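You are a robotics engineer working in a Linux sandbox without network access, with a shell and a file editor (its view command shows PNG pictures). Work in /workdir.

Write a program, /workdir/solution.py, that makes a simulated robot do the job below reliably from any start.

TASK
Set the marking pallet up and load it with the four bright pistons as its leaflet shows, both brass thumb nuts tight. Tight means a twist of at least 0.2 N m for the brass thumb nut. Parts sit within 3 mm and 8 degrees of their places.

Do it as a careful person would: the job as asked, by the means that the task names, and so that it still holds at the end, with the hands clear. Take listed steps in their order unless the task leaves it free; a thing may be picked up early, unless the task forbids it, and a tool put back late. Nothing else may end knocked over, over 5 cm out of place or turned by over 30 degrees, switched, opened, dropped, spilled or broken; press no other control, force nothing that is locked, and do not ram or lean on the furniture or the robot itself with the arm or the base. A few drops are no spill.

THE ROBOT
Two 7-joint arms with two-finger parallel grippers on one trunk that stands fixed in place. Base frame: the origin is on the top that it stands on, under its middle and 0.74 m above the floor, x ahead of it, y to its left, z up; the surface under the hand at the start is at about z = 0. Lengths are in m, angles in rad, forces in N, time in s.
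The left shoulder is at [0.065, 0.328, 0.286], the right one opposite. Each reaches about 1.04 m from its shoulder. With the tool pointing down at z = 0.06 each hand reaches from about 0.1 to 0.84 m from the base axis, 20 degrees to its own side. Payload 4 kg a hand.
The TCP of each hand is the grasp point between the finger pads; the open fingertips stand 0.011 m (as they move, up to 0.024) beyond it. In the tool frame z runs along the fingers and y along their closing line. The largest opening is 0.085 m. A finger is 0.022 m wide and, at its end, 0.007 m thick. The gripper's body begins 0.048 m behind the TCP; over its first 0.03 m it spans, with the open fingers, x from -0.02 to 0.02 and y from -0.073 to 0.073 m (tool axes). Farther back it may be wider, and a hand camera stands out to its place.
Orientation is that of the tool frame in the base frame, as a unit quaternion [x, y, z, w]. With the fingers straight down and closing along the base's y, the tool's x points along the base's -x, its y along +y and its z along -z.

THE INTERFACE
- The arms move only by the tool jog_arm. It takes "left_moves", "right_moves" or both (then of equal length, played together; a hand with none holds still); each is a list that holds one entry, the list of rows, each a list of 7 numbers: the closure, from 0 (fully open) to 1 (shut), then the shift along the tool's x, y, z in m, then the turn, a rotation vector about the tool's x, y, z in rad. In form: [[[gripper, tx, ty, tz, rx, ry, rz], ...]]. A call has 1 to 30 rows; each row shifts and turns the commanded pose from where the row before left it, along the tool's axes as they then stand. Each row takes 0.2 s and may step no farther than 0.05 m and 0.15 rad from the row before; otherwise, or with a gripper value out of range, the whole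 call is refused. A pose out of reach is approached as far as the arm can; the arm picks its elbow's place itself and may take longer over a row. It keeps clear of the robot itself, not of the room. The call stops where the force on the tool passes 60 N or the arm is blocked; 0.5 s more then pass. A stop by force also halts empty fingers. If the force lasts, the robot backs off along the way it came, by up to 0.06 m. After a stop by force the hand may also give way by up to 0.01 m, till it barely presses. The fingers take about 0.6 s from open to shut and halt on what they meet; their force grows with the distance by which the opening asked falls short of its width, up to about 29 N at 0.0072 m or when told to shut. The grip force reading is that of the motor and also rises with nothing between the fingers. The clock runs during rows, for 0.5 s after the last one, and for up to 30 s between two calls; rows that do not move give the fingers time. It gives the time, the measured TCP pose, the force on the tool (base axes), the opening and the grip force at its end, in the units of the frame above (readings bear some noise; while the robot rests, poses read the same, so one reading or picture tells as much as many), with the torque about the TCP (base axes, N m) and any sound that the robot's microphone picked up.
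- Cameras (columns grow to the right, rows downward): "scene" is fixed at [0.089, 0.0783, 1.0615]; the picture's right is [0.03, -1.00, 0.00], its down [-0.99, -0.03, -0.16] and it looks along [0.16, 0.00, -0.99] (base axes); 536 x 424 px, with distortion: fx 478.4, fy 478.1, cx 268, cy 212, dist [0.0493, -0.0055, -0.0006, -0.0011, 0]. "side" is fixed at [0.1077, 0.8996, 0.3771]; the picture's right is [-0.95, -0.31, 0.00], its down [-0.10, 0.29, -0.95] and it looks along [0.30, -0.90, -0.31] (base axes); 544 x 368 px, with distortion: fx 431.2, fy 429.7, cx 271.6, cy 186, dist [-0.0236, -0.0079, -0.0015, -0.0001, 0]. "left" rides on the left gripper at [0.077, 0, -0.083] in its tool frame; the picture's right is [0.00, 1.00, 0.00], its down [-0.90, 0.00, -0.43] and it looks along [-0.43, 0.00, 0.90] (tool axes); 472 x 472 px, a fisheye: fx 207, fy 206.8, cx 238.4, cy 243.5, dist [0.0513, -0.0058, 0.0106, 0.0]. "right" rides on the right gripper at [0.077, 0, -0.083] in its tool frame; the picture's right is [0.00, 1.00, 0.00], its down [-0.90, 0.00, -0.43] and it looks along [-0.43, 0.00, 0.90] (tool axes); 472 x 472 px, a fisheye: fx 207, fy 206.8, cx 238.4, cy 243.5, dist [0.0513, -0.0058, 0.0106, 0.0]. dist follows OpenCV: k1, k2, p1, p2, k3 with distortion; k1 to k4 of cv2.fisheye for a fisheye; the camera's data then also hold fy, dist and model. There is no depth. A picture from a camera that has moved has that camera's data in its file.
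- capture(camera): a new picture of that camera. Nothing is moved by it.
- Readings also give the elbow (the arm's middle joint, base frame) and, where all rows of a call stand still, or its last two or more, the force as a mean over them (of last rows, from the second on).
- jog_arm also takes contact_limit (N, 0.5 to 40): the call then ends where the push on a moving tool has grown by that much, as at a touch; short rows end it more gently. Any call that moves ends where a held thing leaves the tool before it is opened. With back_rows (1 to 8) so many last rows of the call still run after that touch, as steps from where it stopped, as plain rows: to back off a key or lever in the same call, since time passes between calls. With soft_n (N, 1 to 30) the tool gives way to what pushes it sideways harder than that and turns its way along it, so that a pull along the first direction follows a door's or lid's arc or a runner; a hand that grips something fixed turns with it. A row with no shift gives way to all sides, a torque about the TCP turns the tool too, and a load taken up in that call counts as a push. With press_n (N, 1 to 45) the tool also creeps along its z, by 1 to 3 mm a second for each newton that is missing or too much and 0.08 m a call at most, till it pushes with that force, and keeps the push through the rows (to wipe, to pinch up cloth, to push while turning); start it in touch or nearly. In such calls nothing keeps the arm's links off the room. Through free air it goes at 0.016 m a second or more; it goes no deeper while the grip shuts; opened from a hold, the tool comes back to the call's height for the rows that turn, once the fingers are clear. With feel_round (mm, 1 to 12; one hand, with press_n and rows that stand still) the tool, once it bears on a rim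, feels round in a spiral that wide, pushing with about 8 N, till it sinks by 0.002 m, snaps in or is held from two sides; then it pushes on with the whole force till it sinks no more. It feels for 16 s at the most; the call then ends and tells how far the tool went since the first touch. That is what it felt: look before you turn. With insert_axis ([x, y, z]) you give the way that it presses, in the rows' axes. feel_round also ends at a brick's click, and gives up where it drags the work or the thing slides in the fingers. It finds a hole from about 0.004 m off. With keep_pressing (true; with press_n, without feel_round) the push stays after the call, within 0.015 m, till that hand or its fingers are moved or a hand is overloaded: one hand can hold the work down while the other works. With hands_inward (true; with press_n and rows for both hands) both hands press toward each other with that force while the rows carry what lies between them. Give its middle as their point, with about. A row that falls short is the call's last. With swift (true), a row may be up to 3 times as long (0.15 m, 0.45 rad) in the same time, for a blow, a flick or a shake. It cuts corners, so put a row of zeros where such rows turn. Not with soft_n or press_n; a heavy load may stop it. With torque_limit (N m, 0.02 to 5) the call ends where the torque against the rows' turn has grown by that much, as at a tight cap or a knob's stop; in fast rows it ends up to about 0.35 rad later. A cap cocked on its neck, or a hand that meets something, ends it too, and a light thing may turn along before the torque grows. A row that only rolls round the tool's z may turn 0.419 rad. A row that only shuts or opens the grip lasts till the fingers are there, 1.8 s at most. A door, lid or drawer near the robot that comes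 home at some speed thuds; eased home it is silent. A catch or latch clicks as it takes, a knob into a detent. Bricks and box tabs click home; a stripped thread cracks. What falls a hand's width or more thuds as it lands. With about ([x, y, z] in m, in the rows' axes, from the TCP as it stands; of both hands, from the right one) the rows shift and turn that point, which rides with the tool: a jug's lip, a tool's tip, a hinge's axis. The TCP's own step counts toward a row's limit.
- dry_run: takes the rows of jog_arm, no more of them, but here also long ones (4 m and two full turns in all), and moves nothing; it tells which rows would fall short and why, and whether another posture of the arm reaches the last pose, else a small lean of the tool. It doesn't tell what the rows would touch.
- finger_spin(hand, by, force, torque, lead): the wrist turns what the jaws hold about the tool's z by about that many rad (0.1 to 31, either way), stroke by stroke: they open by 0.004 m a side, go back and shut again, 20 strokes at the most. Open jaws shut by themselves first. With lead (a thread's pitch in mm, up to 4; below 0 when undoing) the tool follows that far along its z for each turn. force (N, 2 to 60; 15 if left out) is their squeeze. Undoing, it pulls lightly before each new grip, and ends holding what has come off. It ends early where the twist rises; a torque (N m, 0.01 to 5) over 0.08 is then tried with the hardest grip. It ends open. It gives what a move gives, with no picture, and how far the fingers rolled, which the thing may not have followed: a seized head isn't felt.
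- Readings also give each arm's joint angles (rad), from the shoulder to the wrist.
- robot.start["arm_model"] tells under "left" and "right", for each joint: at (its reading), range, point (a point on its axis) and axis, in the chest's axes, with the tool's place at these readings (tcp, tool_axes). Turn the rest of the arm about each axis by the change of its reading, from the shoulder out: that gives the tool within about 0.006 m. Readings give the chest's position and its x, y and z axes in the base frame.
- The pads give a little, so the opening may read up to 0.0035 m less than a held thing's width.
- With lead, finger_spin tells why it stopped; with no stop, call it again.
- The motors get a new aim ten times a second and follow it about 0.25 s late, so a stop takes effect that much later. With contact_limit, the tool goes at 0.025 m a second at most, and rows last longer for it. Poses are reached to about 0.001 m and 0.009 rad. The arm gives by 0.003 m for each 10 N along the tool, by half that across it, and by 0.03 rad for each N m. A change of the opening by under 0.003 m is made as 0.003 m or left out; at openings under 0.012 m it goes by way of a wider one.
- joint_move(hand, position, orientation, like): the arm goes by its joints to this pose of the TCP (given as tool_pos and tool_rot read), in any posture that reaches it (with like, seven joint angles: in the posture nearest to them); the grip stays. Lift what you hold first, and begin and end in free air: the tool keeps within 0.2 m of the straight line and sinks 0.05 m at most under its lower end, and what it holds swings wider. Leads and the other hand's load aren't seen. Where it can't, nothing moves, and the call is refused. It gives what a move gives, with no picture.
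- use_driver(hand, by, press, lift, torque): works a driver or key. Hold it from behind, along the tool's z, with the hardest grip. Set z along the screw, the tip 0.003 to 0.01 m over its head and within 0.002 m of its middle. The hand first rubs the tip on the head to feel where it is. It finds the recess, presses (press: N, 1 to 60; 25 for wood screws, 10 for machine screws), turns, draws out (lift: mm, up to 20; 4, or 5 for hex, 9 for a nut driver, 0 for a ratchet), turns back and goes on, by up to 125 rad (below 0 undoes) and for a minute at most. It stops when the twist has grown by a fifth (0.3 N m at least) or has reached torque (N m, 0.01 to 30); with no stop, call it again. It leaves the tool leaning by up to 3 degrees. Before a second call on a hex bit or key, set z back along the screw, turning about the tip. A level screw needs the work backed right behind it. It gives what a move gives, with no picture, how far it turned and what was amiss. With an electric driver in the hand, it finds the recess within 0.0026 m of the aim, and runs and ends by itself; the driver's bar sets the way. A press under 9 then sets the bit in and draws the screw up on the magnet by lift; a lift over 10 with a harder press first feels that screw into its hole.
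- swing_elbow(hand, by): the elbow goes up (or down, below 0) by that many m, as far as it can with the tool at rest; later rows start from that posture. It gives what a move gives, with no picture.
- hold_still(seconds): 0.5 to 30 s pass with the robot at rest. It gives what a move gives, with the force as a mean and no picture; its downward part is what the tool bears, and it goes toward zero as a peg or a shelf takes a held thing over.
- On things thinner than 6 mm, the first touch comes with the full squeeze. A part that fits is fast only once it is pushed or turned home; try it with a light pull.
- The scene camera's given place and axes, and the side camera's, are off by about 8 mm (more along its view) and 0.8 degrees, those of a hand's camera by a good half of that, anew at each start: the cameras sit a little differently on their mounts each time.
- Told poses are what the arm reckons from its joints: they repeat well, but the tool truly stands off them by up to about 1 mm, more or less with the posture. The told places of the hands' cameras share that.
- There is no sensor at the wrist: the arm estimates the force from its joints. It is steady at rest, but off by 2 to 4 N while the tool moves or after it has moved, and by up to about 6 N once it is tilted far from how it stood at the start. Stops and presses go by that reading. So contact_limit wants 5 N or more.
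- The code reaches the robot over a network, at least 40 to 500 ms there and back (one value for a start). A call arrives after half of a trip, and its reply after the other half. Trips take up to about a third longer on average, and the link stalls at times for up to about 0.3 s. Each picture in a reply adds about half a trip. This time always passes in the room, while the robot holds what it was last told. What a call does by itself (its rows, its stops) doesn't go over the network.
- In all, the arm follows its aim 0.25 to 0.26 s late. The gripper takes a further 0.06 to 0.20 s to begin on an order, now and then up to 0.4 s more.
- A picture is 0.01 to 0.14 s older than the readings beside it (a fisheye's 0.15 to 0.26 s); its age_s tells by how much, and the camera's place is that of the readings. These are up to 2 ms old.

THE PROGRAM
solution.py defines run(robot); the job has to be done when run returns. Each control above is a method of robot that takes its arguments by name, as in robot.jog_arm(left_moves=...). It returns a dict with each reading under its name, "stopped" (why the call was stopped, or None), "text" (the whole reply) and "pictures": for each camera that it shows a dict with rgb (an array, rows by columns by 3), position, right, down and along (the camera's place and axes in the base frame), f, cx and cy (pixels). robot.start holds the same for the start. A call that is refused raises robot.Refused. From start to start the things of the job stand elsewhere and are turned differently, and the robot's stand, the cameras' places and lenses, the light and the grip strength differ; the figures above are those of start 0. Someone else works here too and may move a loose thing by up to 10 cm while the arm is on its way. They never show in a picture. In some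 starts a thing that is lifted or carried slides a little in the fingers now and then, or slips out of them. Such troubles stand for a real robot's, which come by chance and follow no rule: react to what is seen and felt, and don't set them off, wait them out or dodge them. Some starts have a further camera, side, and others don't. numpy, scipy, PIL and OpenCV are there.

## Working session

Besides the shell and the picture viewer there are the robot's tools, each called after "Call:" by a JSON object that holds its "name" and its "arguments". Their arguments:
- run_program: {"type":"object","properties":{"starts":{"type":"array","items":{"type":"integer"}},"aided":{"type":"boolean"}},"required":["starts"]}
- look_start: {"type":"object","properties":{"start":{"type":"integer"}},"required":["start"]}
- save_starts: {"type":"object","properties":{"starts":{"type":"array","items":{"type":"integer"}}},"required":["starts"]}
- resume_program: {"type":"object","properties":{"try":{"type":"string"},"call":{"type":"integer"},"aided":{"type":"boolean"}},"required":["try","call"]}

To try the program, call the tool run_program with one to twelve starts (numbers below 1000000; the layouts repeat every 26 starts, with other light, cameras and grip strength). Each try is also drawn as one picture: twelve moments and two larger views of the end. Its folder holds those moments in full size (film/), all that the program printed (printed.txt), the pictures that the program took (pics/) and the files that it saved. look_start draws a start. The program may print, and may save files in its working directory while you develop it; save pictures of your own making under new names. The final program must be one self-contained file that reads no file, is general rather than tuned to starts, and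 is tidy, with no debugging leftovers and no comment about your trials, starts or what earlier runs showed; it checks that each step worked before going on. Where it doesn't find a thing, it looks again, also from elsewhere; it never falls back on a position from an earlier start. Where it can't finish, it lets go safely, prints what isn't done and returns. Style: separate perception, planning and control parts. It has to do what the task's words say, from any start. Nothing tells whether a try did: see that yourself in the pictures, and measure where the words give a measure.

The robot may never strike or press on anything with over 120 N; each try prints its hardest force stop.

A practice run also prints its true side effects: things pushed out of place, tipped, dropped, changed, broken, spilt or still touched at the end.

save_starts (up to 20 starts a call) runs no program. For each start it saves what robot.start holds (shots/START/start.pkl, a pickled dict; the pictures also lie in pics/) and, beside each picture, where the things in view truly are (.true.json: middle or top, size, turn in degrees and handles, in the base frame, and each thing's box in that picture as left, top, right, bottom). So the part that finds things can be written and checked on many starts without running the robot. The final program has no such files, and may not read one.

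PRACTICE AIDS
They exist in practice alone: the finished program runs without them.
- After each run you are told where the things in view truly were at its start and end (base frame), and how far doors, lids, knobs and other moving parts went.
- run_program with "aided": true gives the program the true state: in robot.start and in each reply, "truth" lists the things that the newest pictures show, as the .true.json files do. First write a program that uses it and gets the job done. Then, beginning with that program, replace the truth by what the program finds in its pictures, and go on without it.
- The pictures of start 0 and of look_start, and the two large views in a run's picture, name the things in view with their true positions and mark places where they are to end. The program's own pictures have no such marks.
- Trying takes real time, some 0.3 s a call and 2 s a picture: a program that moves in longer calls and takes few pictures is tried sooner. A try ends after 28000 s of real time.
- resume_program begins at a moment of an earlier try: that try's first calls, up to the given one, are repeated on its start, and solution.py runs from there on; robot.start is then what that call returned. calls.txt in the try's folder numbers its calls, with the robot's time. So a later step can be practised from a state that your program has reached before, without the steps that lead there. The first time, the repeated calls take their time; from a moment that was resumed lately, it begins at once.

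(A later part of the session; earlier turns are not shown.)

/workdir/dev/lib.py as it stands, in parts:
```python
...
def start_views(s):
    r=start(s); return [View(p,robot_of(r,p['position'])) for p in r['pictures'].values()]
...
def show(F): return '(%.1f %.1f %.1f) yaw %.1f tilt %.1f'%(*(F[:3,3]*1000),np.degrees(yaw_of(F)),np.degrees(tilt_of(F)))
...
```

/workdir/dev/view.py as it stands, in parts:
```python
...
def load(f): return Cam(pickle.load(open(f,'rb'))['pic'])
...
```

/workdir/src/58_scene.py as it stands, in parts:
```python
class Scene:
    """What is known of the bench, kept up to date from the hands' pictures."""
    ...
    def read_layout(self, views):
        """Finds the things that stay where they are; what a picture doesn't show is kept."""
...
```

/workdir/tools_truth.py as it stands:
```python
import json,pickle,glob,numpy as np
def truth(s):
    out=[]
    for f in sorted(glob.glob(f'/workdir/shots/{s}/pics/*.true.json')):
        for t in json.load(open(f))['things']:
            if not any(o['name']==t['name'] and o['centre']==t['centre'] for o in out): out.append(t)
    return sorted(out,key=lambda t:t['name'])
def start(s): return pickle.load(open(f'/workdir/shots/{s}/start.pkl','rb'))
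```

View /workdir/start0/pics/000_scene.png

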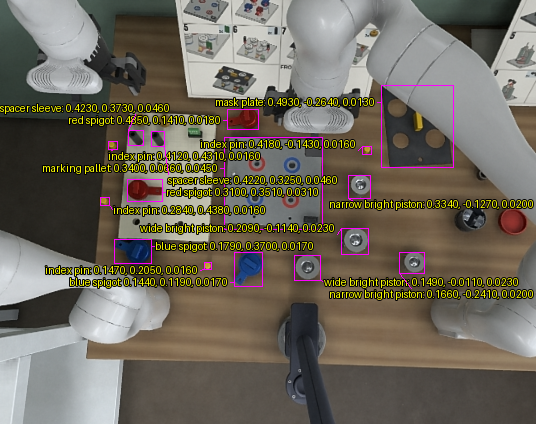

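View /workdir/start0/pics/000_side.png

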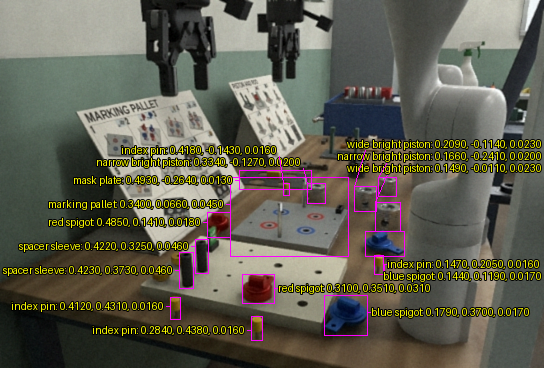

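View /workdir/start0/pics/000_left.png

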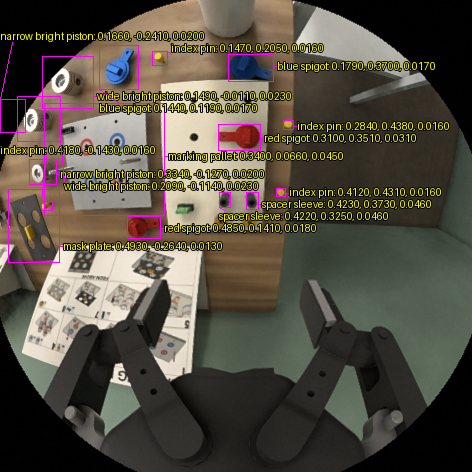

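```bash
cd /workdir && python3 -c "
from tools_truth import *
for t in truth(0): print({k:v for k,v in t.items() if k!='box'})
"; ls tmp; ls runs/006_start0 | head -80; tail -30 runs/007_start10/printed.txt | cut -c1-300
```

```text
{'name': 'blue spigot', 'centre': [0.179, 0.37, 0.017], 'size': [0.053, 0.078, 0.034], 'yaw': 161.0, 'tilt': 0, 'foot_top_z': [0.0, 0.034]}
{'name': 'blue spigot', 'centre': [0.144, 0.119, 0.017], 'size': [0.053, 0.078, 0.034], 'yaw': -123.0, 'tilt': 0, 'foot_top_z': [0.0, 0.034]}
{'name': 'index pin', 'centre': [0.147, 0.205, 0.016], 'size': [0.014, 0.014, 0.032], 'yaw': 2.0, 'tilt': 0, 'foot_top_z': [0.0, 0.032]}
{'name': 'index pin', 'centre': [0.284, 0.438, 0.016], 'size': [0.014, 0.014, 0.032], 'yaw': -167.0, 'tilt': 0, 'foot_top_z': [0.0, 0.032]}
{'name': 'index pin', 'centre': [0.412, 0.431, 0.016], 'size': [0.014, 0.014, 0.032], 'yaw': 96.0, 'tilt': 0, 'foot_top_z': [0.0, 0.032]}
{'name': 'index pin', 'centre': [0.418, -0.143, 0.016], 'size': [0.014, 0.014, 0.032], 'yaw': -172.0, 'tilt': 0, 'foot_top_z': [0.0, 0.032]}
{'name': 'marking pallet', 'centre': [0.34, 0.066, 0.045], 'size': [0.212, 0.2, 0.09], 'yaw': -91.0, 'tilt': 0, 'foot_top_z': [0.0, 0.09]}
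{'name': 'mask plate', 'centre': [0.493, -0.264, 0.013], 'size': [0.204, 0.144, 0.025], 'yaw': -175.0, 'tilt': 0, 'foot_top_z': [0.0, 0.025]}
{'name': 'narrow bright piston', 'centre': [0.166, -0.241, 0.02], 'size': [0.044, 0.044, 0.039], 'yaw': 120.0, 'tilt': 0, 'foot_top_z': [0.0, 0.039]}
{'name': 'narrow bright piston', 'centre': [0.334, -0.127, 0.02], 'size': [0.044, 0.044, 0.039], 'yaw': 110.0, 'tilt': 0, 'foot_top_z': [0.0, 0.039]}
{'name': 'red spigot', 'centre': [0.485, 0.141, 0.018], 'size': [0.045, 0.074, 0.041], 'yaw': -174.0, 'tilt': 12, 'foot_top_z': [-0.01, 0.046]}
{'name': 'red spigot', 'centre': [0.31, 0.351, 0.031], 'size': [0.045, 0.074, 0.041], 'yaw': -1.0, 'tilt': 0, 'foot_top_z': [0.01, 0.051]}
{'name': 'spacer sleeve', 'centre': [0.423, 0.373, 0.046], 'size': [0.018, 0.017, 0.053], 'yaw': -91.0, 'tilt': 0, 'foot_top_z': [0.02, 0.073]}
{'name': 'spacer sleeve', 'centre': [0.422, 0.325, 0.046], 'size': [0.018, 0.017, 0.053], 'yaw': -91.0, 'tilt': 0, 'foot_top_z': [0.02, 0.073]}
{'name': 'wide bright piston', 'centre': [0.149, -0.011, 0.023], 'size': [0.052, 0.052, 0.046], 'yaw': 172.0, 'tilt': 0, 'foot_top_z': [0.0, 0.046]}
{'name': 'wide bright piston', 'centre': [0.209, -0.114, 0.023], 'size': [0.052, 0.052, 0.046], 'yaw': 11.0, 'tilt': 0, 'foot_top_z': [0.0, 0.046]}
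a.png
b.png
cal.py
cal0R.pkl
cal10L.pkl
cal2.py
col.py
leaf.py
leaf00.png
leaf02.png
leaf10.png
leaf12.png
leaf20.png
left.png
m.png
m0.png
m12.png
m18.png
m24.png
m6.png
right.png
room.py
room2.py
scene.png
side.png
t1.py
t2.py
t3.py
v1.py
v2.py
v3.py
v4.py
calls.txt
film
film.png
fing_0.pkl
fing_100.pkl
fing_40.pkl
fing_70.pkl
fing_85.pkl
grip0.pkl
grip1.pkl
kit0.pkl
kit1.pkl
kit2.pkl
kit3.pkl
kit4.pkl
mask0.pkl
mask1.pkl
mask2.pkl
npis0.pkl
npis1.pkl
palL_0.pkl
palL_1.pkl
palL_2.pkl
palL_3.pkl
palR_0.pkl
palR_1.pkl
palR_2.pkl
palR_3.pkl
palR_4.pkl
palR_5.pkl
palR_6.pkl
pics
printed.txt
solution.py
wpis0.pkl
    q [-0.209  0.113  0.061  1.728 -0.007  1.299 -1.295] asked [-0.261  0.116  0.001  1.726 -0.     1.3   -1.308]
left go [0.4   0.305 0.305] err [-0.4 -1.2  0.1] [ 0.003  0.    -0.003] F [-0.3 -0.3 -0.3] op 0.0 t 203.8 
left go [0.4   0.33  0.325] err [0.5 0.2 0.5] [-0.002 -0.    -0.   ] F [-2.9  2.9  4.8] op 0.0 t 206.0 
    q [-0.6    0.393  0.061  1.758 -0.731  1.684 -0.723] pred [-0.562  0.391  0.112  1.761 -0.739  1.696 -0.706]
left go [0.4   0.33  0.305] err [0.5 0.6 0.4] [-0.001 -0.004  0.001] F [-0.9  1.1  0.5] op 0.0 t 208.1 
left go [0.4   0.33  0.305] err [-0.1  0.3  0.1] [ 0.002  0.004 -0.003] F [-1.1  1.3  1. ] op 0.0 t 210.9 
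left go [0.4  0.44 0.31] err [0.5 0.4 0.2] [-0.002 -0.001  0.   ] F [-0.6  0.1  0.8] op 0.0 t 213.1 
left jump [0.272 0.136 0.2  ] err [ 0.2 -0.6 -0.3] [ 0.     0.    -0.002] F [-0.2 -0.2  2.9] op 0.0 t 217.7 
left go [0.272 0.136 0.062] err [-0.4  0.2 -0.4] [ 0.002  0.001 -0.002] F [-0.1  1.1  0.8] op 0.0 t 219.2 
left go [0.272 0.136 0.042] err [-0.2  0.  19.3] [ 0.     0.    -0.002] F [-0.2 -0.1  1.7] op 0.0 t 220.2 stopped in row 2 (left hand): the force on the tool changed by as much as was asked; the commanded pose now lies on the row's line, as far along as the tool got
    q [ 0.735  0.442 -0.002  2.349  0.003  0.351 -2.065] pred [ 0.735  0.504 -0.002  2.366  0.003  0.272 -2.066]
left go [0.2718 0.136  0.0613] err [ 0.  -0.1  0.2] [0. 0. 0.] F [-0.6  1.3  1.7] op 0.0692 t 221.6 
left go [0.272 0.136 0.142] err [0.  0.3 0.2] [-0.    -0.003 -0.002] F [-1.1 -0.2  0.1] op 0.0692 t 222.6 
left jump [0.206 0.029 0.117] err [ 0.2 -0.6  0.3] [-0.    -0.003  0.001] F [-1.3  2.1  1.4] op 0.0692 t 224.3 
left go [0.206 0.029 0.117] err [ 0.3 -0.3  0. ] [0.    0.    0.001] F [-1.5  1.7  2. ] op 0.0772 t 225.5 
left go [0.206 0.029 0.047] err [-0.1  0.1 -0.1] [ 0.003 -0.     0.001] F [-1.1  0.6  1.4] op 0.0772 t 227.2 
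left go [0.206 0.029 0.047] err [-0.4  0.4  0. ] [-0.    -0.003  0.001] F [0.  0.9 0.8] op 0.052 t 229.1 
left go [0.206 0.029 0.127] err [-0.4  0.8  0.6] [-0.    -0.003  0.001] F [-2.4 -0.1  0. ] op 0.052 t 230.4 
left go [0.206 0.029 0.2  ] err [ 0.   0.7 -0.3] [-0.    -0.003  0.001] F [-0.9 -0.1 -0.2] op 0.052 t 231.6 
left jump [0.4  0.42 0.31] err [-0.2  0.   0.1] [-0.004  0.001  0.006] F [-1.8  0.8 -0.6] op 0.052 t 236.9 
left go [0.4   0.305 0.305] err [-0.5  0.1  0.1] [ 0.003  0.    -0.001] F [-0.6  0.7  0.6] op 0.052 t 238.1 
left go [0.4   0.33  0.325] err [ 0.2  0.2 -0.6] [-0.003  0.003 -0.003] F [-0.7  3.7  4.4] op 0.052 t 240.3 
left go [0.4   0.33  0.305] err [0.4 0.3 0.2] [-0.004 -0.001  0.003] F [-2.2  0.8 -0.7] op 0.052 t 242.6 
left go [0.4   0.33  0.305] err [0.2 0.1 0.3] [ 0.002  0.    -0.001] F [-1.3 -0.5  0.6] op 0.052 t 245.4 
left go [0.4  0.44 0.31] err [-0.2  0.3  0. ] [ 0.001 -0.002 -0.003] F [-1.1 -0.8 -1.1] op 0.052 t 247.5 
left jump [0.206 0.029 0.2  ] err [-0.1  0.1 -0.1] [-0.003  0.    -0.005] F [-0.4 -0.4  0. ] op 0.0516 t 253.2 
left go [0.206 0.029 0.067] err [-0.1  0.7  0.3] [-0.003  0.    -0.005] F [-2.4  0.6 -0.7] op 0.0516 t 254.3 
left go [0.206 0.029 0.047] err [0.1 0.2 0.2] [-0.003  0.    -0.005] F [-1.5  0.9  0.1] op 0.0516 t 255.9 
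left go [0.206 0.029 0.047] err [0.1 0.2 0.2] [-0.003  0.     0.004] F [-1.3  0.3  2.4] op 0.0768 t 257.1 
left go [0.206 0.029 0.147] err [-0.4  0.3  0.5] [-0.004 -0.001  0.004] F [-1.2  0.   1.4] op 0.0768 t 258.3 
```

View /workdir/tmp/a.png

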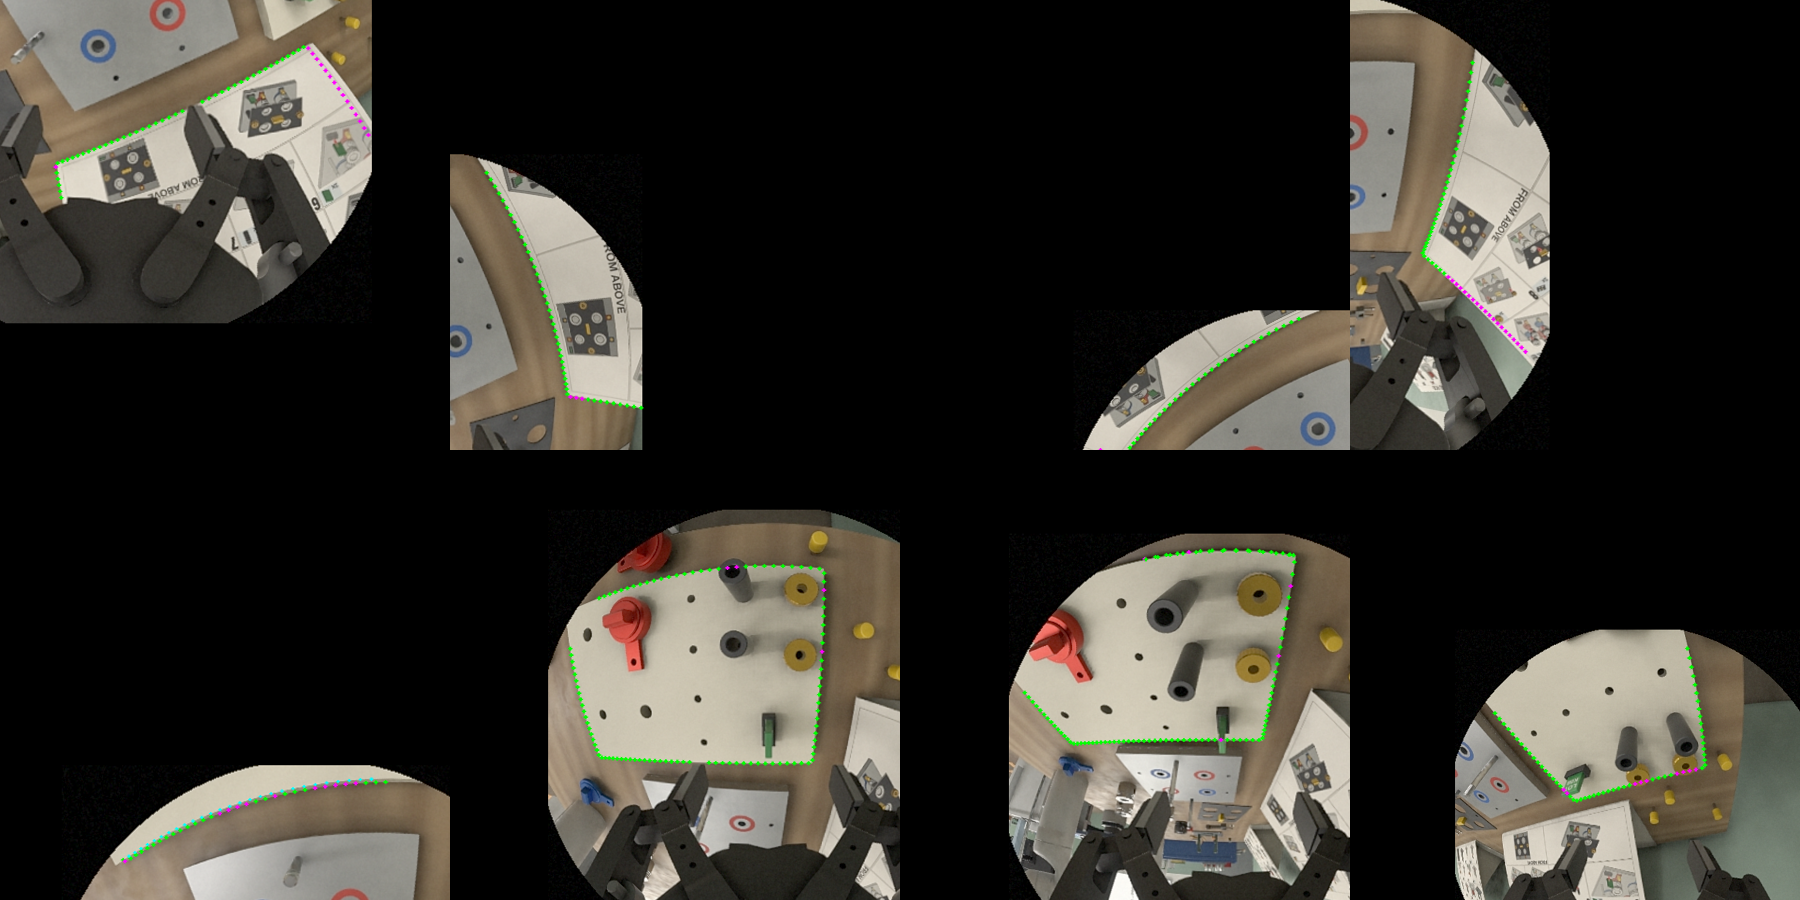

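View /workdir/tmp/leaf10.png

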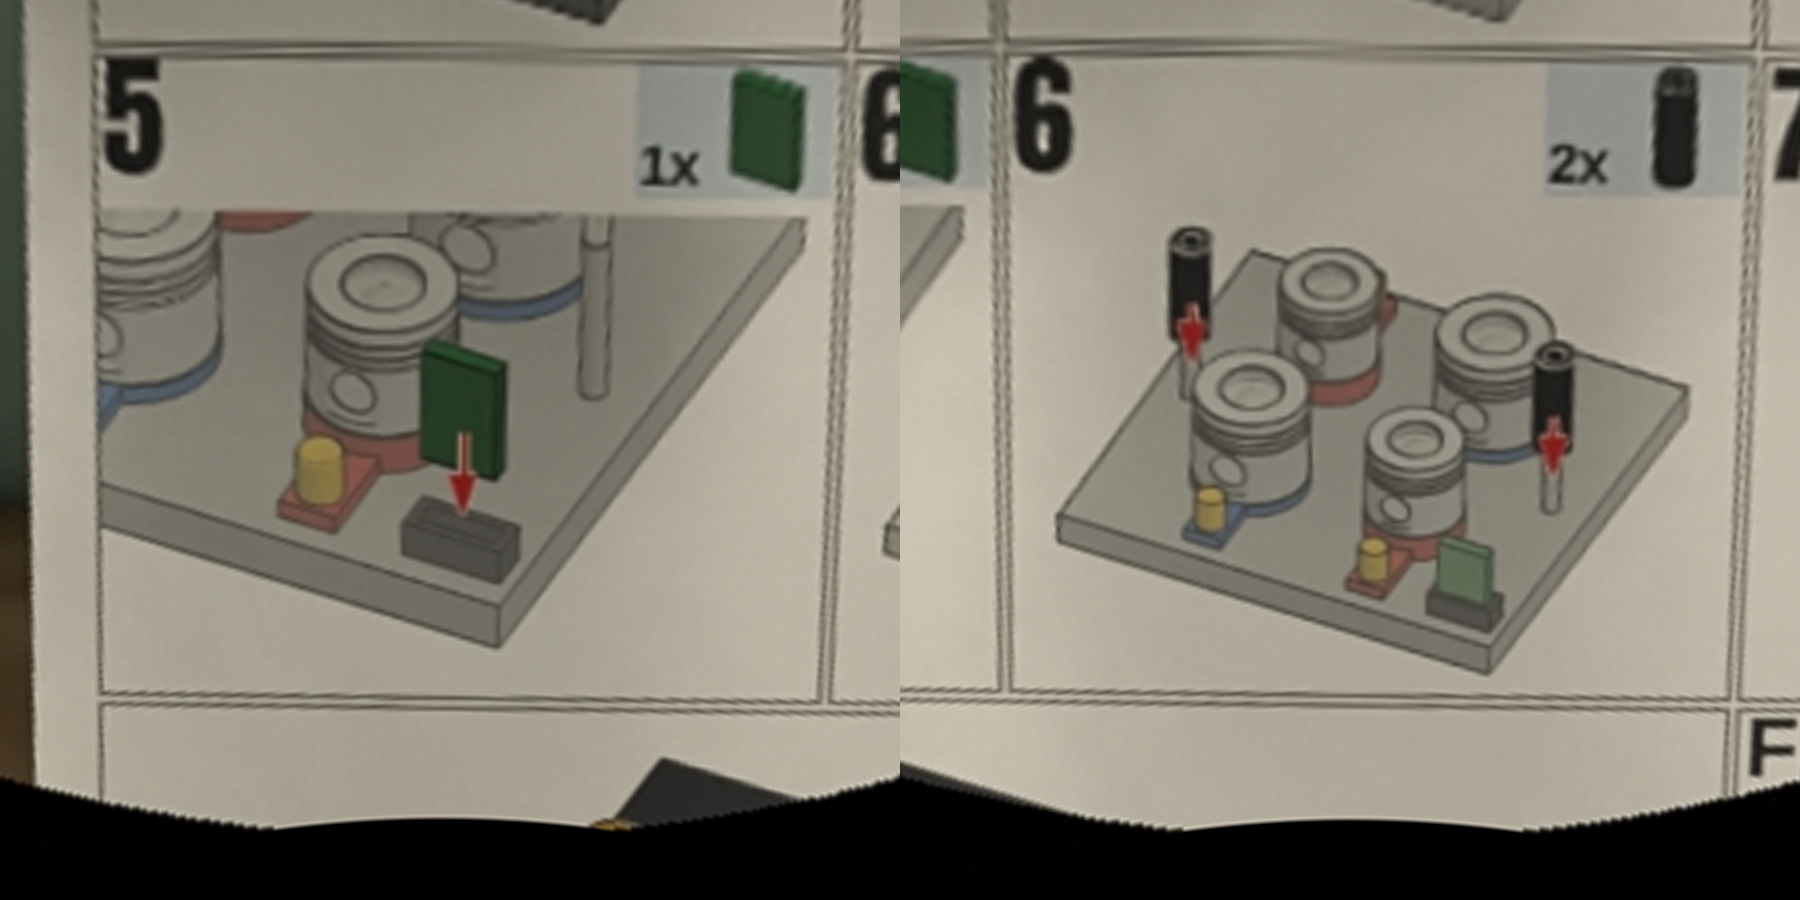

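View /workdir/tmp/m0.png

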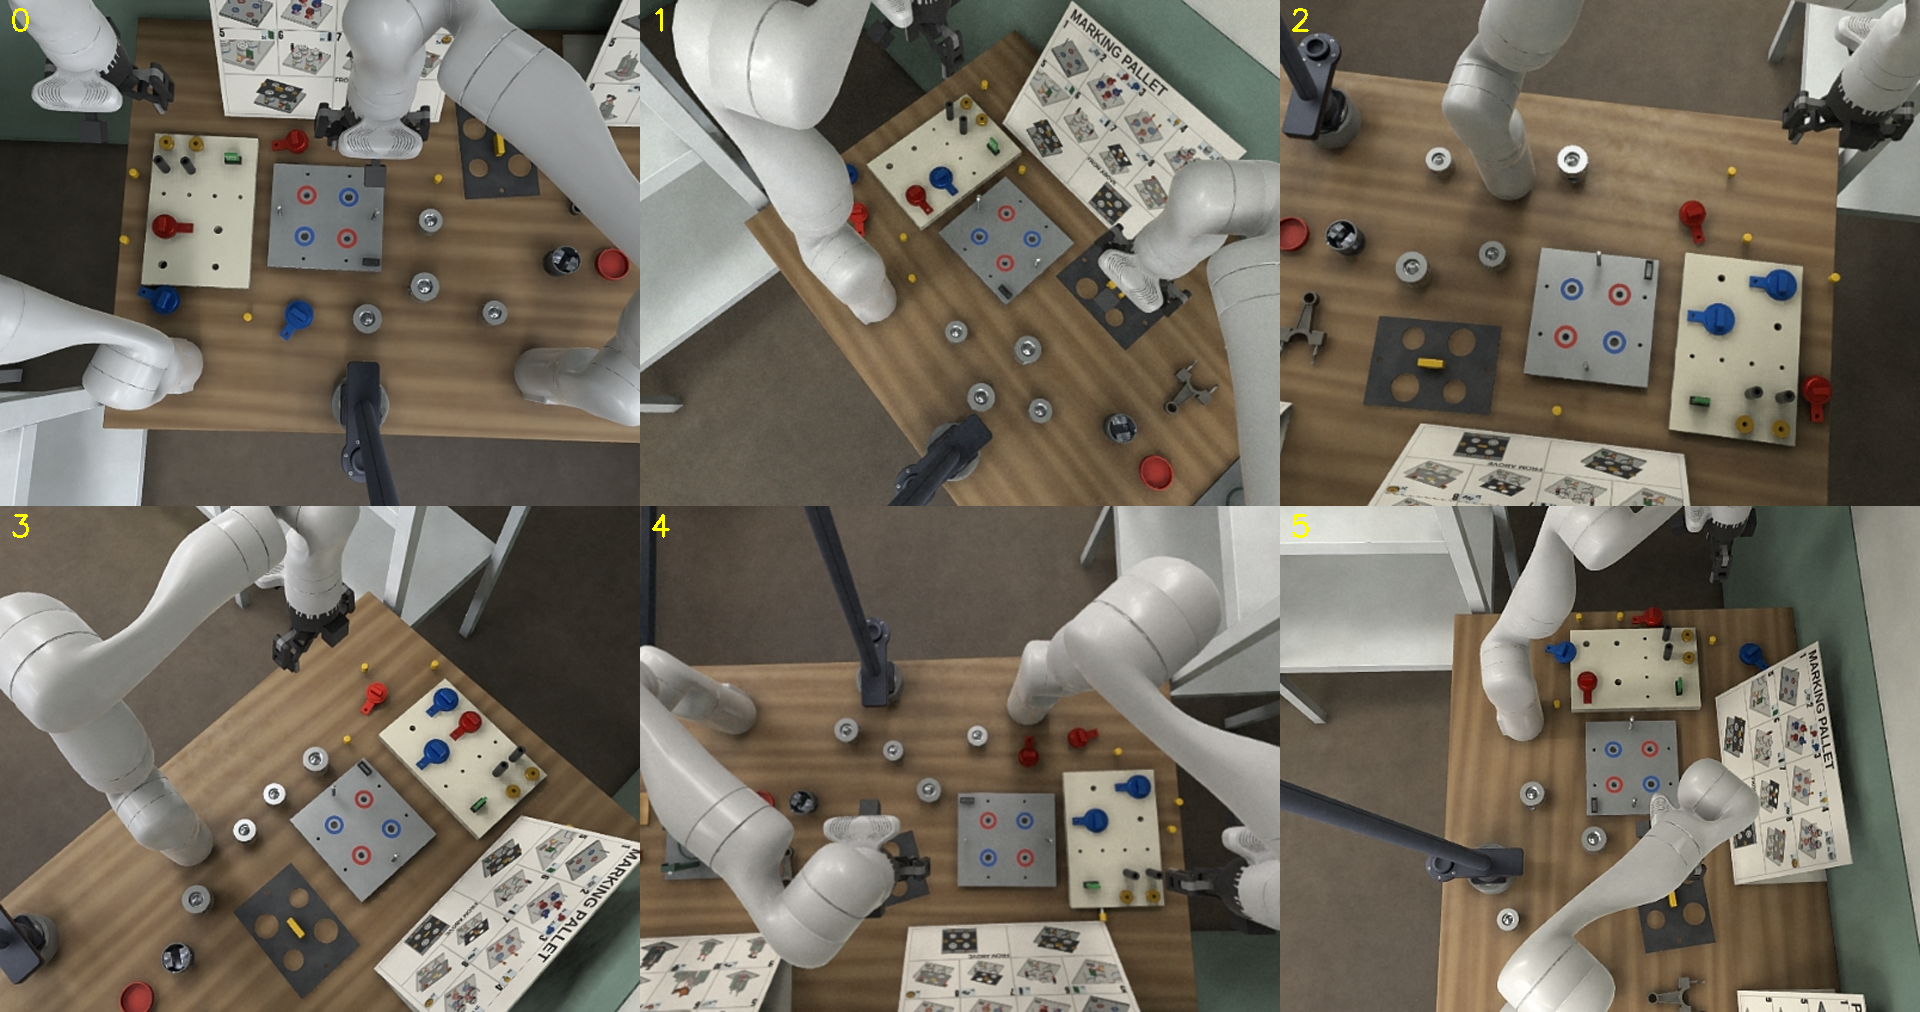

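```bash
cd /workdir && head -c 1500 runs/007_start10/calls.txt; echo; ls runs/007_start10/pics | head; cat runs/007_start10/pics/$(ls runs/007_start10/pics | grep json | tail -1); df -h . | tail -1; python3 - <<'E'
import pickle
d=pickle.load(open('/workdir/runs/007_start10/wide_held.pkl','rb'))
print(d['r']['text']); print(d['r'].keys()); print({k:v for k,v in d['pic'].items() if k!='rgb'}, d['pic']['rgb'].dtype)
E
grep -n "stopped\|heard\|left the" runs/007_start10/printed.txt | cut -c1-330; cat runs/008_start10/printed.txt | head
```

```text
1 2.9 s joint_move
2 5.7 s joint_move
3 7.8 s joint_move
4 7.9 s capture
5 13.1 s joint_move
6 13.1 s capture
7 19.2 s joint_move
8 19.3 s capture
9 24.2 s joint_move
10 24.2 s capture
11 26.4 s joint_move
12 26.4 s capture
13 29.3 s joint_move
14 29.4 s capture
15 32.7 s joint_move
16 32.8 s capture
17 35.0 s joint_move
18 35.1 s capture
19 43.5 s joint_move
20 44.5 s jog_arm
21 46.3 s joint_move
22 47.7 s jog_arm
23 47.8 s capture
24 49.4 s jog_arm
25 49.5 s capture
26 50.7 s jog_arm
27 52.5 s jog_arm
28 52.6 s capture
29 53.6 s jog_arm
30 57.0 s joint_move
31 58.4 s jog_arm
32 58.4 s capture
33 58.6 s capture
34 60.6 s jog_arm
35 60.7 s capture
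36 62.7 s jog_arm
37 65.5 s jog_arm
38 65.6 s capture
39 67.7 s jog_arm
40 72.7 s joint_move
41 73.9 s jog_arm
42 75.5 s jog_arm
43 76.7 s jog_arm
44 78.0 s jog_arm
45 83.2 s joint_move
46 84.5 s jog_arm
47 84.5 s capture
48 86.2 s jog_arm
49 86.2 s capture
50 87.5 s jog_arm
51 88.8 s jog_arm
52 88.9 s capture
53 90.0 s jog_arm
54 93.5 s joint_move
55 94.9 s jog_arm
56 94.9 s capture
57 95.0 s capture
58 97.1 s jog_arm
59 97.2 s capture
60 99.2 s jog_arm
61 102.0 s jog_arm
62 102.1 s capture
63 104.2 s jog_arm
64 107.5 s joint_move
65 108.8 s jog_arm
66 110.3 s jog_arm
67 111.5 s jog_arm
68 112.7 s jog_arm
69 118.4 s joint_move
70 119.2 s jog_arm
71 119.3 s capture
72 120.9 s jog_arm
73 121.0 s capture
74 122.2 s jog_arm
75 123.6 s jog_arm
76 123.7 s capture
77 124.7 s jog_arm
78 128.6 s joint_move
79 130.0 s jog_arm
80 130.0 s capt
000_left.json
000_left.png
000_right.json
000_right.png
000_scene.json
000_scene.png
000_side.json
000_side.png
005_left.json
005_left.png
{"position": [0.4003, 0.2197, 0.2692], "right": [1.0, -0.0026, -0.0008], "down": [-0.0018, -0.4329, -0.9015], "along": [0.0022, 0.9015, -0.4329], "f": 207.0, "cx": 238.4, "cy": 243.5, "fy": 206.8, "dist": [0.0513, -0.0058, 0.0106, 0.0], "model": "fisheye", "age_s": 0.221}/dev/vda        252G  1.7G   80G   3% /
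time: 230.4
left_tool_pos: [0.2056, 0.0298, 0.1276]
left_tool_rot: [0.793, 0.609, 0.001, 0.001]
left_ft_force: [-2.4, -0.1, 0.0]
left_torque: [-0.2, -0.28, 0.09]
left_opening: 0.052
left_grip_force: 40.7
left_joint angles: [1.14, 0.333, 0.03, 2.138, -0.012, 0.67, -2.414]
left_elbow: [0.1219, 0.2069, 0.6831]
right_tool_pos: [0.4001, 0.3027, 0.1926]
right_tool_rot: [0.501, 0.499, 0.501, -0.499]
right_ft_force: [-0.6, -1.3, -0.1]
right_torque: [0.17, 0.11, 0.24]
right_opening: 0.0853
right_grip_force: 0.1
right_joint angles: [0.714, 1.065, -0.068, 1.749, 0.859, -1.306, -0.206]
right_elbow: [0.342, -0.0928, 0.4901]
left joints allow a turn about the tool's z of: [6.283, -1.571]
chest position: [0.0, 0.0, 0.2858]
chest axes: [[1.0, 0.0, 0.0], [0.0, 1.0, 0.0], [0.0, 0.0, 1.0]]
dict_keys(['stopped', 'text', 'time', 'left_tool_pos', 'left_tool_rot', 'left_ft_force', 'left_torque', 'left_opening', 'left_grip_force', 'left_joint angles', 'left_elbow', 'right_tool_pos', 'right_tool_rot', 'right_ft_force', 'right_torque', 'right_opening', 'right_grip_force', 'right_joint angles', 'right_elbow', "left joints allow a turn about the tool's z of", 'chest position', 'chest axes'])
{'position': array([0.2261, 0.1039, 0.2103]), 'right': array([ 0.9665, -0.2568,  0.0019]), 'down': array([-0.2325, -0.8718,  0.4312]), 'along': array([-0.109 , -0.4172, -0.9023]), 'f': 207.0, 'cx': 238.4, 'cy': 243.5, 'fy': 206.8, 'dist': array([ 0.0513, -0.0058,  0.0106,  0.    ]), 'model': 'fisheye', 'age_s': 0.192} uint8
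102:left go [0.272 0.136 0.2  ] err [ 0.2  0.4 -0.2] [ 0.001 -0.002 -0.004] F [-0.8  1.6 -0.2] op 0.0096 t 198.5 heard: thud | stopped in row 2 (left hand): the held thing left the tool; the commanded pose is now the measured one
113:left go [0.272 0.136 0.042] err [-0.2  0.  19.3] [ 0.     0.    -0.002] F [-0.2 -0.1  1.7] op 0.0 t 220.2 stopped in row 2 (left hand): the force on the tool changed by as much as was asked; the commanded pose now lies on the row's line, as far along as the tool got
['stopped', 'text', 'time', 'left_tool_pos', 'left_tool_rot', 'left_ft_force', 'left_torque', 'left_opening', 'left_grip_force', 'left_joint angles', 'left_elbow', 'right_tool_pos', 'right_tool_rot', 'right_ft_force', 'right_torque', 'right_opening', 'right_grip_force', 'right_joint angles', 'right_elbow', "left joints allow a turn about the tool's z of", 'chest position', 'chest axes', 'pictures', 'arm_model']
```

```bash
cd /workdir && cat > tmp/t1.py <<'E'
exec(open('dev/lib.py').read())
out={}
for s in range(26):
    t=time.time(); V=start_views(s); T={x['name']:x for x in truth(s)}; P=T['marking pallet']
    sc=Scene(); sc.read_layout(V)
    r=start(s)
    print(s,'pal',show(sc.pallet),'kit',None if sc.kit is None else show(sc.kit),'leaf',[show(l) for l in sc.leaflets],'end %.3f (kit+%.3f)'%(sc.bench_end,sc.bench_end-sc.kit[1,3]),'side',r['pictures'].get('side',{}).get('position'),'scene',r['pictures']['scene']['position'],'%.1f'%(time.time()-t))
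    out[s]=dict(pallet=sc.pallet,kit=sc.kit,leaflets=sc.leaflets,bench_end=sc.bench_end)
pickle.dump(out,open('tmp/layouts.pkl','wb'))
E
python3 tmp/t1.py | sed 's/ tilt 0.0//g'
```

```text
0 pal (350.1 59.1 18.0) yaw -91.8 kit (340.0 300.0 20.0) yaw 90.0 leaf ['(545.0 50.0 0.0) yaw 0.0', '(540.0 -615.0 0.0) yaw 0.0'] end 0.455 (kit+0.155) side [0.108 0.9   0.377] scene [0.089 0.078 1.062] 1.8
1 pal (353.9 247.8 18.0) yaw -88.0 kit (375.0 485.0 20.0) yaw 90.0 leaf ['(545.0 255.0 0.0) yaw 2.0', '(540.0 -425.0 0.0) yaw -2.0'] end 0.655 (kit+0.170) side [-0.022  1.051  0.534] scene [0.056 0.028 1.032] 1.6
2 pal (294.2 505.7 18.0) yaw -178.9 kit (310.0 745.0 20.0) yaw 90.0 leaf ['(490.0 -165.0 0.0) yaw 0.0', '(495.0 460.0 0.0) yaw 0.0'] end 0.900 (kit+0.155) side [-0.141  1.358  0.425] scene [0.482 0.544 1.114] 1.6
3 pal (293.0 590.1 18.0) yaw 177.5 kit (315.0 850.0 20.0) yaw 87.0 leaf ['(480.0 -65.0 0.0) yaw 0.0', '(480.0 630.0 0.0) yaw -2.0'] end 1.000 (kit+0.150) side [-0.021  1.45   0.493] scene [0.412 0.36  1.191] 1.6
4 pal (351.4 273.9 18.0) yaw -92.0 kit (360.0 500.0 20.0) yaw 90.0 leaf ['(540.0 265.0 0.0) yaw -2.0', '(540.0 -405.0 0.0) yaw -2.0'] end 0.655 (kit+0.155) side [-0.095  1.078  0.483] scene [0.295 0.175 1.106] 1.7
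5 pal (302.3 216.3 18.0) yaw -90.6 kit (315.0 445.0 20.0) yaw 90.0 leaf ['(500.0 165.0 0.0) yaw 0.0', '(485.0 -460.0 0.0) yaw 0.0'] end 0.605 (kit+0.160) side [-0.353  1.246  0.638] scene [ 0.218 -0.203  1.421] 1.5
6 pal (239.6 464.7 18.0) yaw -90.5 kit (255.0 700.0 20.0) yaw 90.0 leaf ['(435.0 460.0 0.0) yaw 0.0', '(445.0 -215.0 0.0) yaw 0.0'] end 0.860 (kit+0.160) side [-0.168  1.299  0.516] scene [0.52  0.443 1.158] 1.6
7 pal (285.4 67.5 18.0) yaw -88.4 kit (315.0 285.0 20.0) yaw 90.0 leaf ['(490.0 -615.0 0.0) yaw 0.0', '(490.0 40.0 0.0) yaw 2.0'] end 0.445 (kit+0.160) side [0.444 0.946 0.42 ] scene [-0.105 -0.048  1.075] 1.6
8 pal (350.3 366.7 18.0) yaw -95.1 kit (365.0 605.0 20.0) yaw 90.0 leaf ['(545.0 -305.0 0.0) yaw -2.0', '(550.0 370.0 0.0) yaw -4.0'] end 0.760 (kit+0.155) side [-0.062  1.237  0.436] scene [0.456 0.135 1.108] 1.6
9 pal (246.0 559.4 18.0) yaw -3.8 kit (350.0 790.0 20.0) yaw 90.0 leaf ['(545.0 555.0 0.0) yaw 0.0', '(535.0 -110.0 0.0) yaw 0.0'] end 0.945 (kit+0.155) side [-0.21  -0.414  0.573] scene [-0.125  0.908  1.489] 1.8
10 pal (357.8 352.9 18.0) yaw -91.5 kit (360.0 590.0 20.0) yaw 90.0 leaf ['(535.0 -310.0 0.0) yaw 2.0', '(550.0 355.0 0.0) yaw 0.0'] end 0.745 (kit+0.155) side [-0.283 -0.39   0.386] scene [0.564 0.286 1.118] 1.8
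11 pal (336.6 263.1 18.0) yaw -89.9 kit (365.0 495.0 20.0) yaw 90.0 leaf ['(550.0 230.0 0.0) yaw -2.0', '(535.0 -420.0 0.0) yaw 0.0'] end 0.660 (kit+0.165) side [-0.222 -0.484  0.431] scene [-0.009  0.101  1.064] 1.7
12 pal (317.0 315.6 18.0) yaw -91.8 kit (315.0 545.0 20.0) yaw 90.0 leaf ['(485.0 -375.0 0.0) yaw -2.0', '(490.0 305.0 0.0) yaw 4.0'] end 0.705 (kit+0.160) side [-0.138  1.107  0.439] scene [0.394 0.218 1.036] 1.7
13 pal (267.0 593.4 18.0) yaw -96.4 kit (300.0 830.0 20.0) yaw 93.0 leaf ['(490.0 -65.0 0.0) yaw 0.0', '(475.0 570.0 0.0) yaw 0.0'] end 0.985 (kit+0.155) side [ 0.019 -0.217  0.782] scene [0.278 0.72  1.151] 1.7
14 pal (355.2 585.5 18.0) yaw -93.9 kit (350.0 795.0 20.0) yaw 90.0 leaf ['(540.0 550.0 0.0) yaw 0.0', '(535.0 -120.0 0.0) yaw 0.0'] end 0.950 (kit+0.155) side [0.024 1.387 0.535] scene [0.437 0.538 1.178] 1.8
15 pal (412.1 350.7 18.0) yaw 5.0 kit (355.0 600.0 20.0) yaw 90.0 leaf ['(530.0 360.0 0.0) yaw 0.0', '(530.0 -310.0 0.0) yaw 0.0'] end 0.755 (kit+0.155) side [-0.043  1.198  0.509] scene [0.465 0.406 1.466] 1.7
16 pal (343.7 152.6 18.0) yaw -172.0 kit (355.0 400.0 20.0) yaw 90.0 leaf ['(545.0 160.0 0.0) yaw -2.0', '(535.0 -505.0 0.0) yaw 0.0'] end 0.550 (kit+0.150) side [-0.074  0.988  0.499] scene [-0.05  -0.109  1.094] 1.8
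17 pal (346.7 48.8 18.0) yaw -87.6 kit (360.0 295.0 20.0) yaw 90.0 leaf ['(550.0 15.0 0.0) yaw 0.0'] end 0.460 (kit+0.165) side [0.413 0.904 0.508] scene [-0.137 -0.06   1.028] 1.7
18 pal (342.7 57.9 18.0) yaw -89.5 kit (375.0 295.0 20.0) yaw 90.0 leaf ['(550.0 35.0 0.0) yaw 0.0', '(545.0 -605.0 0.0) yaw 2.0'] end 0.455 (kit+0.160) side [0.446 1.013 0.437] scene [-0.109 -0.015  1.084] 1.8
19 pal (348.8 342.1 18.0) yaw -89.5 kit (360.0 585.0 20.0) yaw 90.0 leaf ['(545.0 355.0 0.0) yaw 0.0', '(540.0 -310.0 0.0) yaw -2.0'] end 0.750 (kit+0.165) side [-0.057 -0.032  0.896] scene [0.37  0.352 1.078] 1.8
20 pal (341.1 55.5 18.0) yaw -91.2 kit (310.0 310.0 20.0) yaw 90.0 leaf ['(530.0 -610.0 0.0) yaw 0.0', '(545.0 50.0 0.0) yaw 0.0'] end 0.450 (kit+0.140) side [ 0.093 -0.866  0.339] scene [0.221 0.098 1.152] 1.5
21 pal (306.2 490.1 18.0) yaw -91.6 kit (275.0 760.0 20.0) yaw 90.0 leaf ['(495.0 510.0 0.0) yaw -4.0', '(485.0 -155.0 0.0) yaw 0.0'] end 0.910 (kit+0.150) side [-0.162  1.267  0.38 ] scene [0.355 0.635 1.125] 1.6
22 pal (386.1 59.4 18.0) yaw -87.6 kit (365.0 300.0 20.0) yaw 90.0 leaf ['(540.0 70.0 0.0) yaw 2.0', '(535.0 -610.0 0.0) yaw 0.0'] end 0.455 (kit+0.155) side [ 0.493 -0.772  0.574] scene [0.04  0.115 1.153] 1.5
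23 pal (370.9 44.4 18.0) yaw -87.1 kit (355.0 300.0 20.0) yaw 90.0 leaf ['(540.0 65.0 0.0) yaw 0.0', '(545.0 -620.0 0.0) yaw 0.0'] end 0.455 (kit+0.155) side [0.077 0.945 0.549] scene [0.026 0.008 1.117] 1.5
24 pal (324.4 621.6 18.0) yaw -87.3 kit (305.0 855.0 20.0) yaw 90.0 leaf ['(490.0 610.0 0.0) yaw 0.0', '(490.0 -60.0 0.0) yaw -2.0'] end 1.010 (kit+0.155) side [-0.086  1.455  0.379] scene [0.469 0.733 1.142] 1.6
25 pal (365.4 315.4 18.0) yaw 176.5 kit (305.0 645.0 20.0) yaw 90.0 leaf ['(490.0 410.0 0.0) yaw 0.0', '(490.0 -255.0 0.0) yaw 0.0'] end 0.805 (kit+0.160) side [-0.27  -0.424  0.528] scene [0.544 0.502 1.485] 1.5
```

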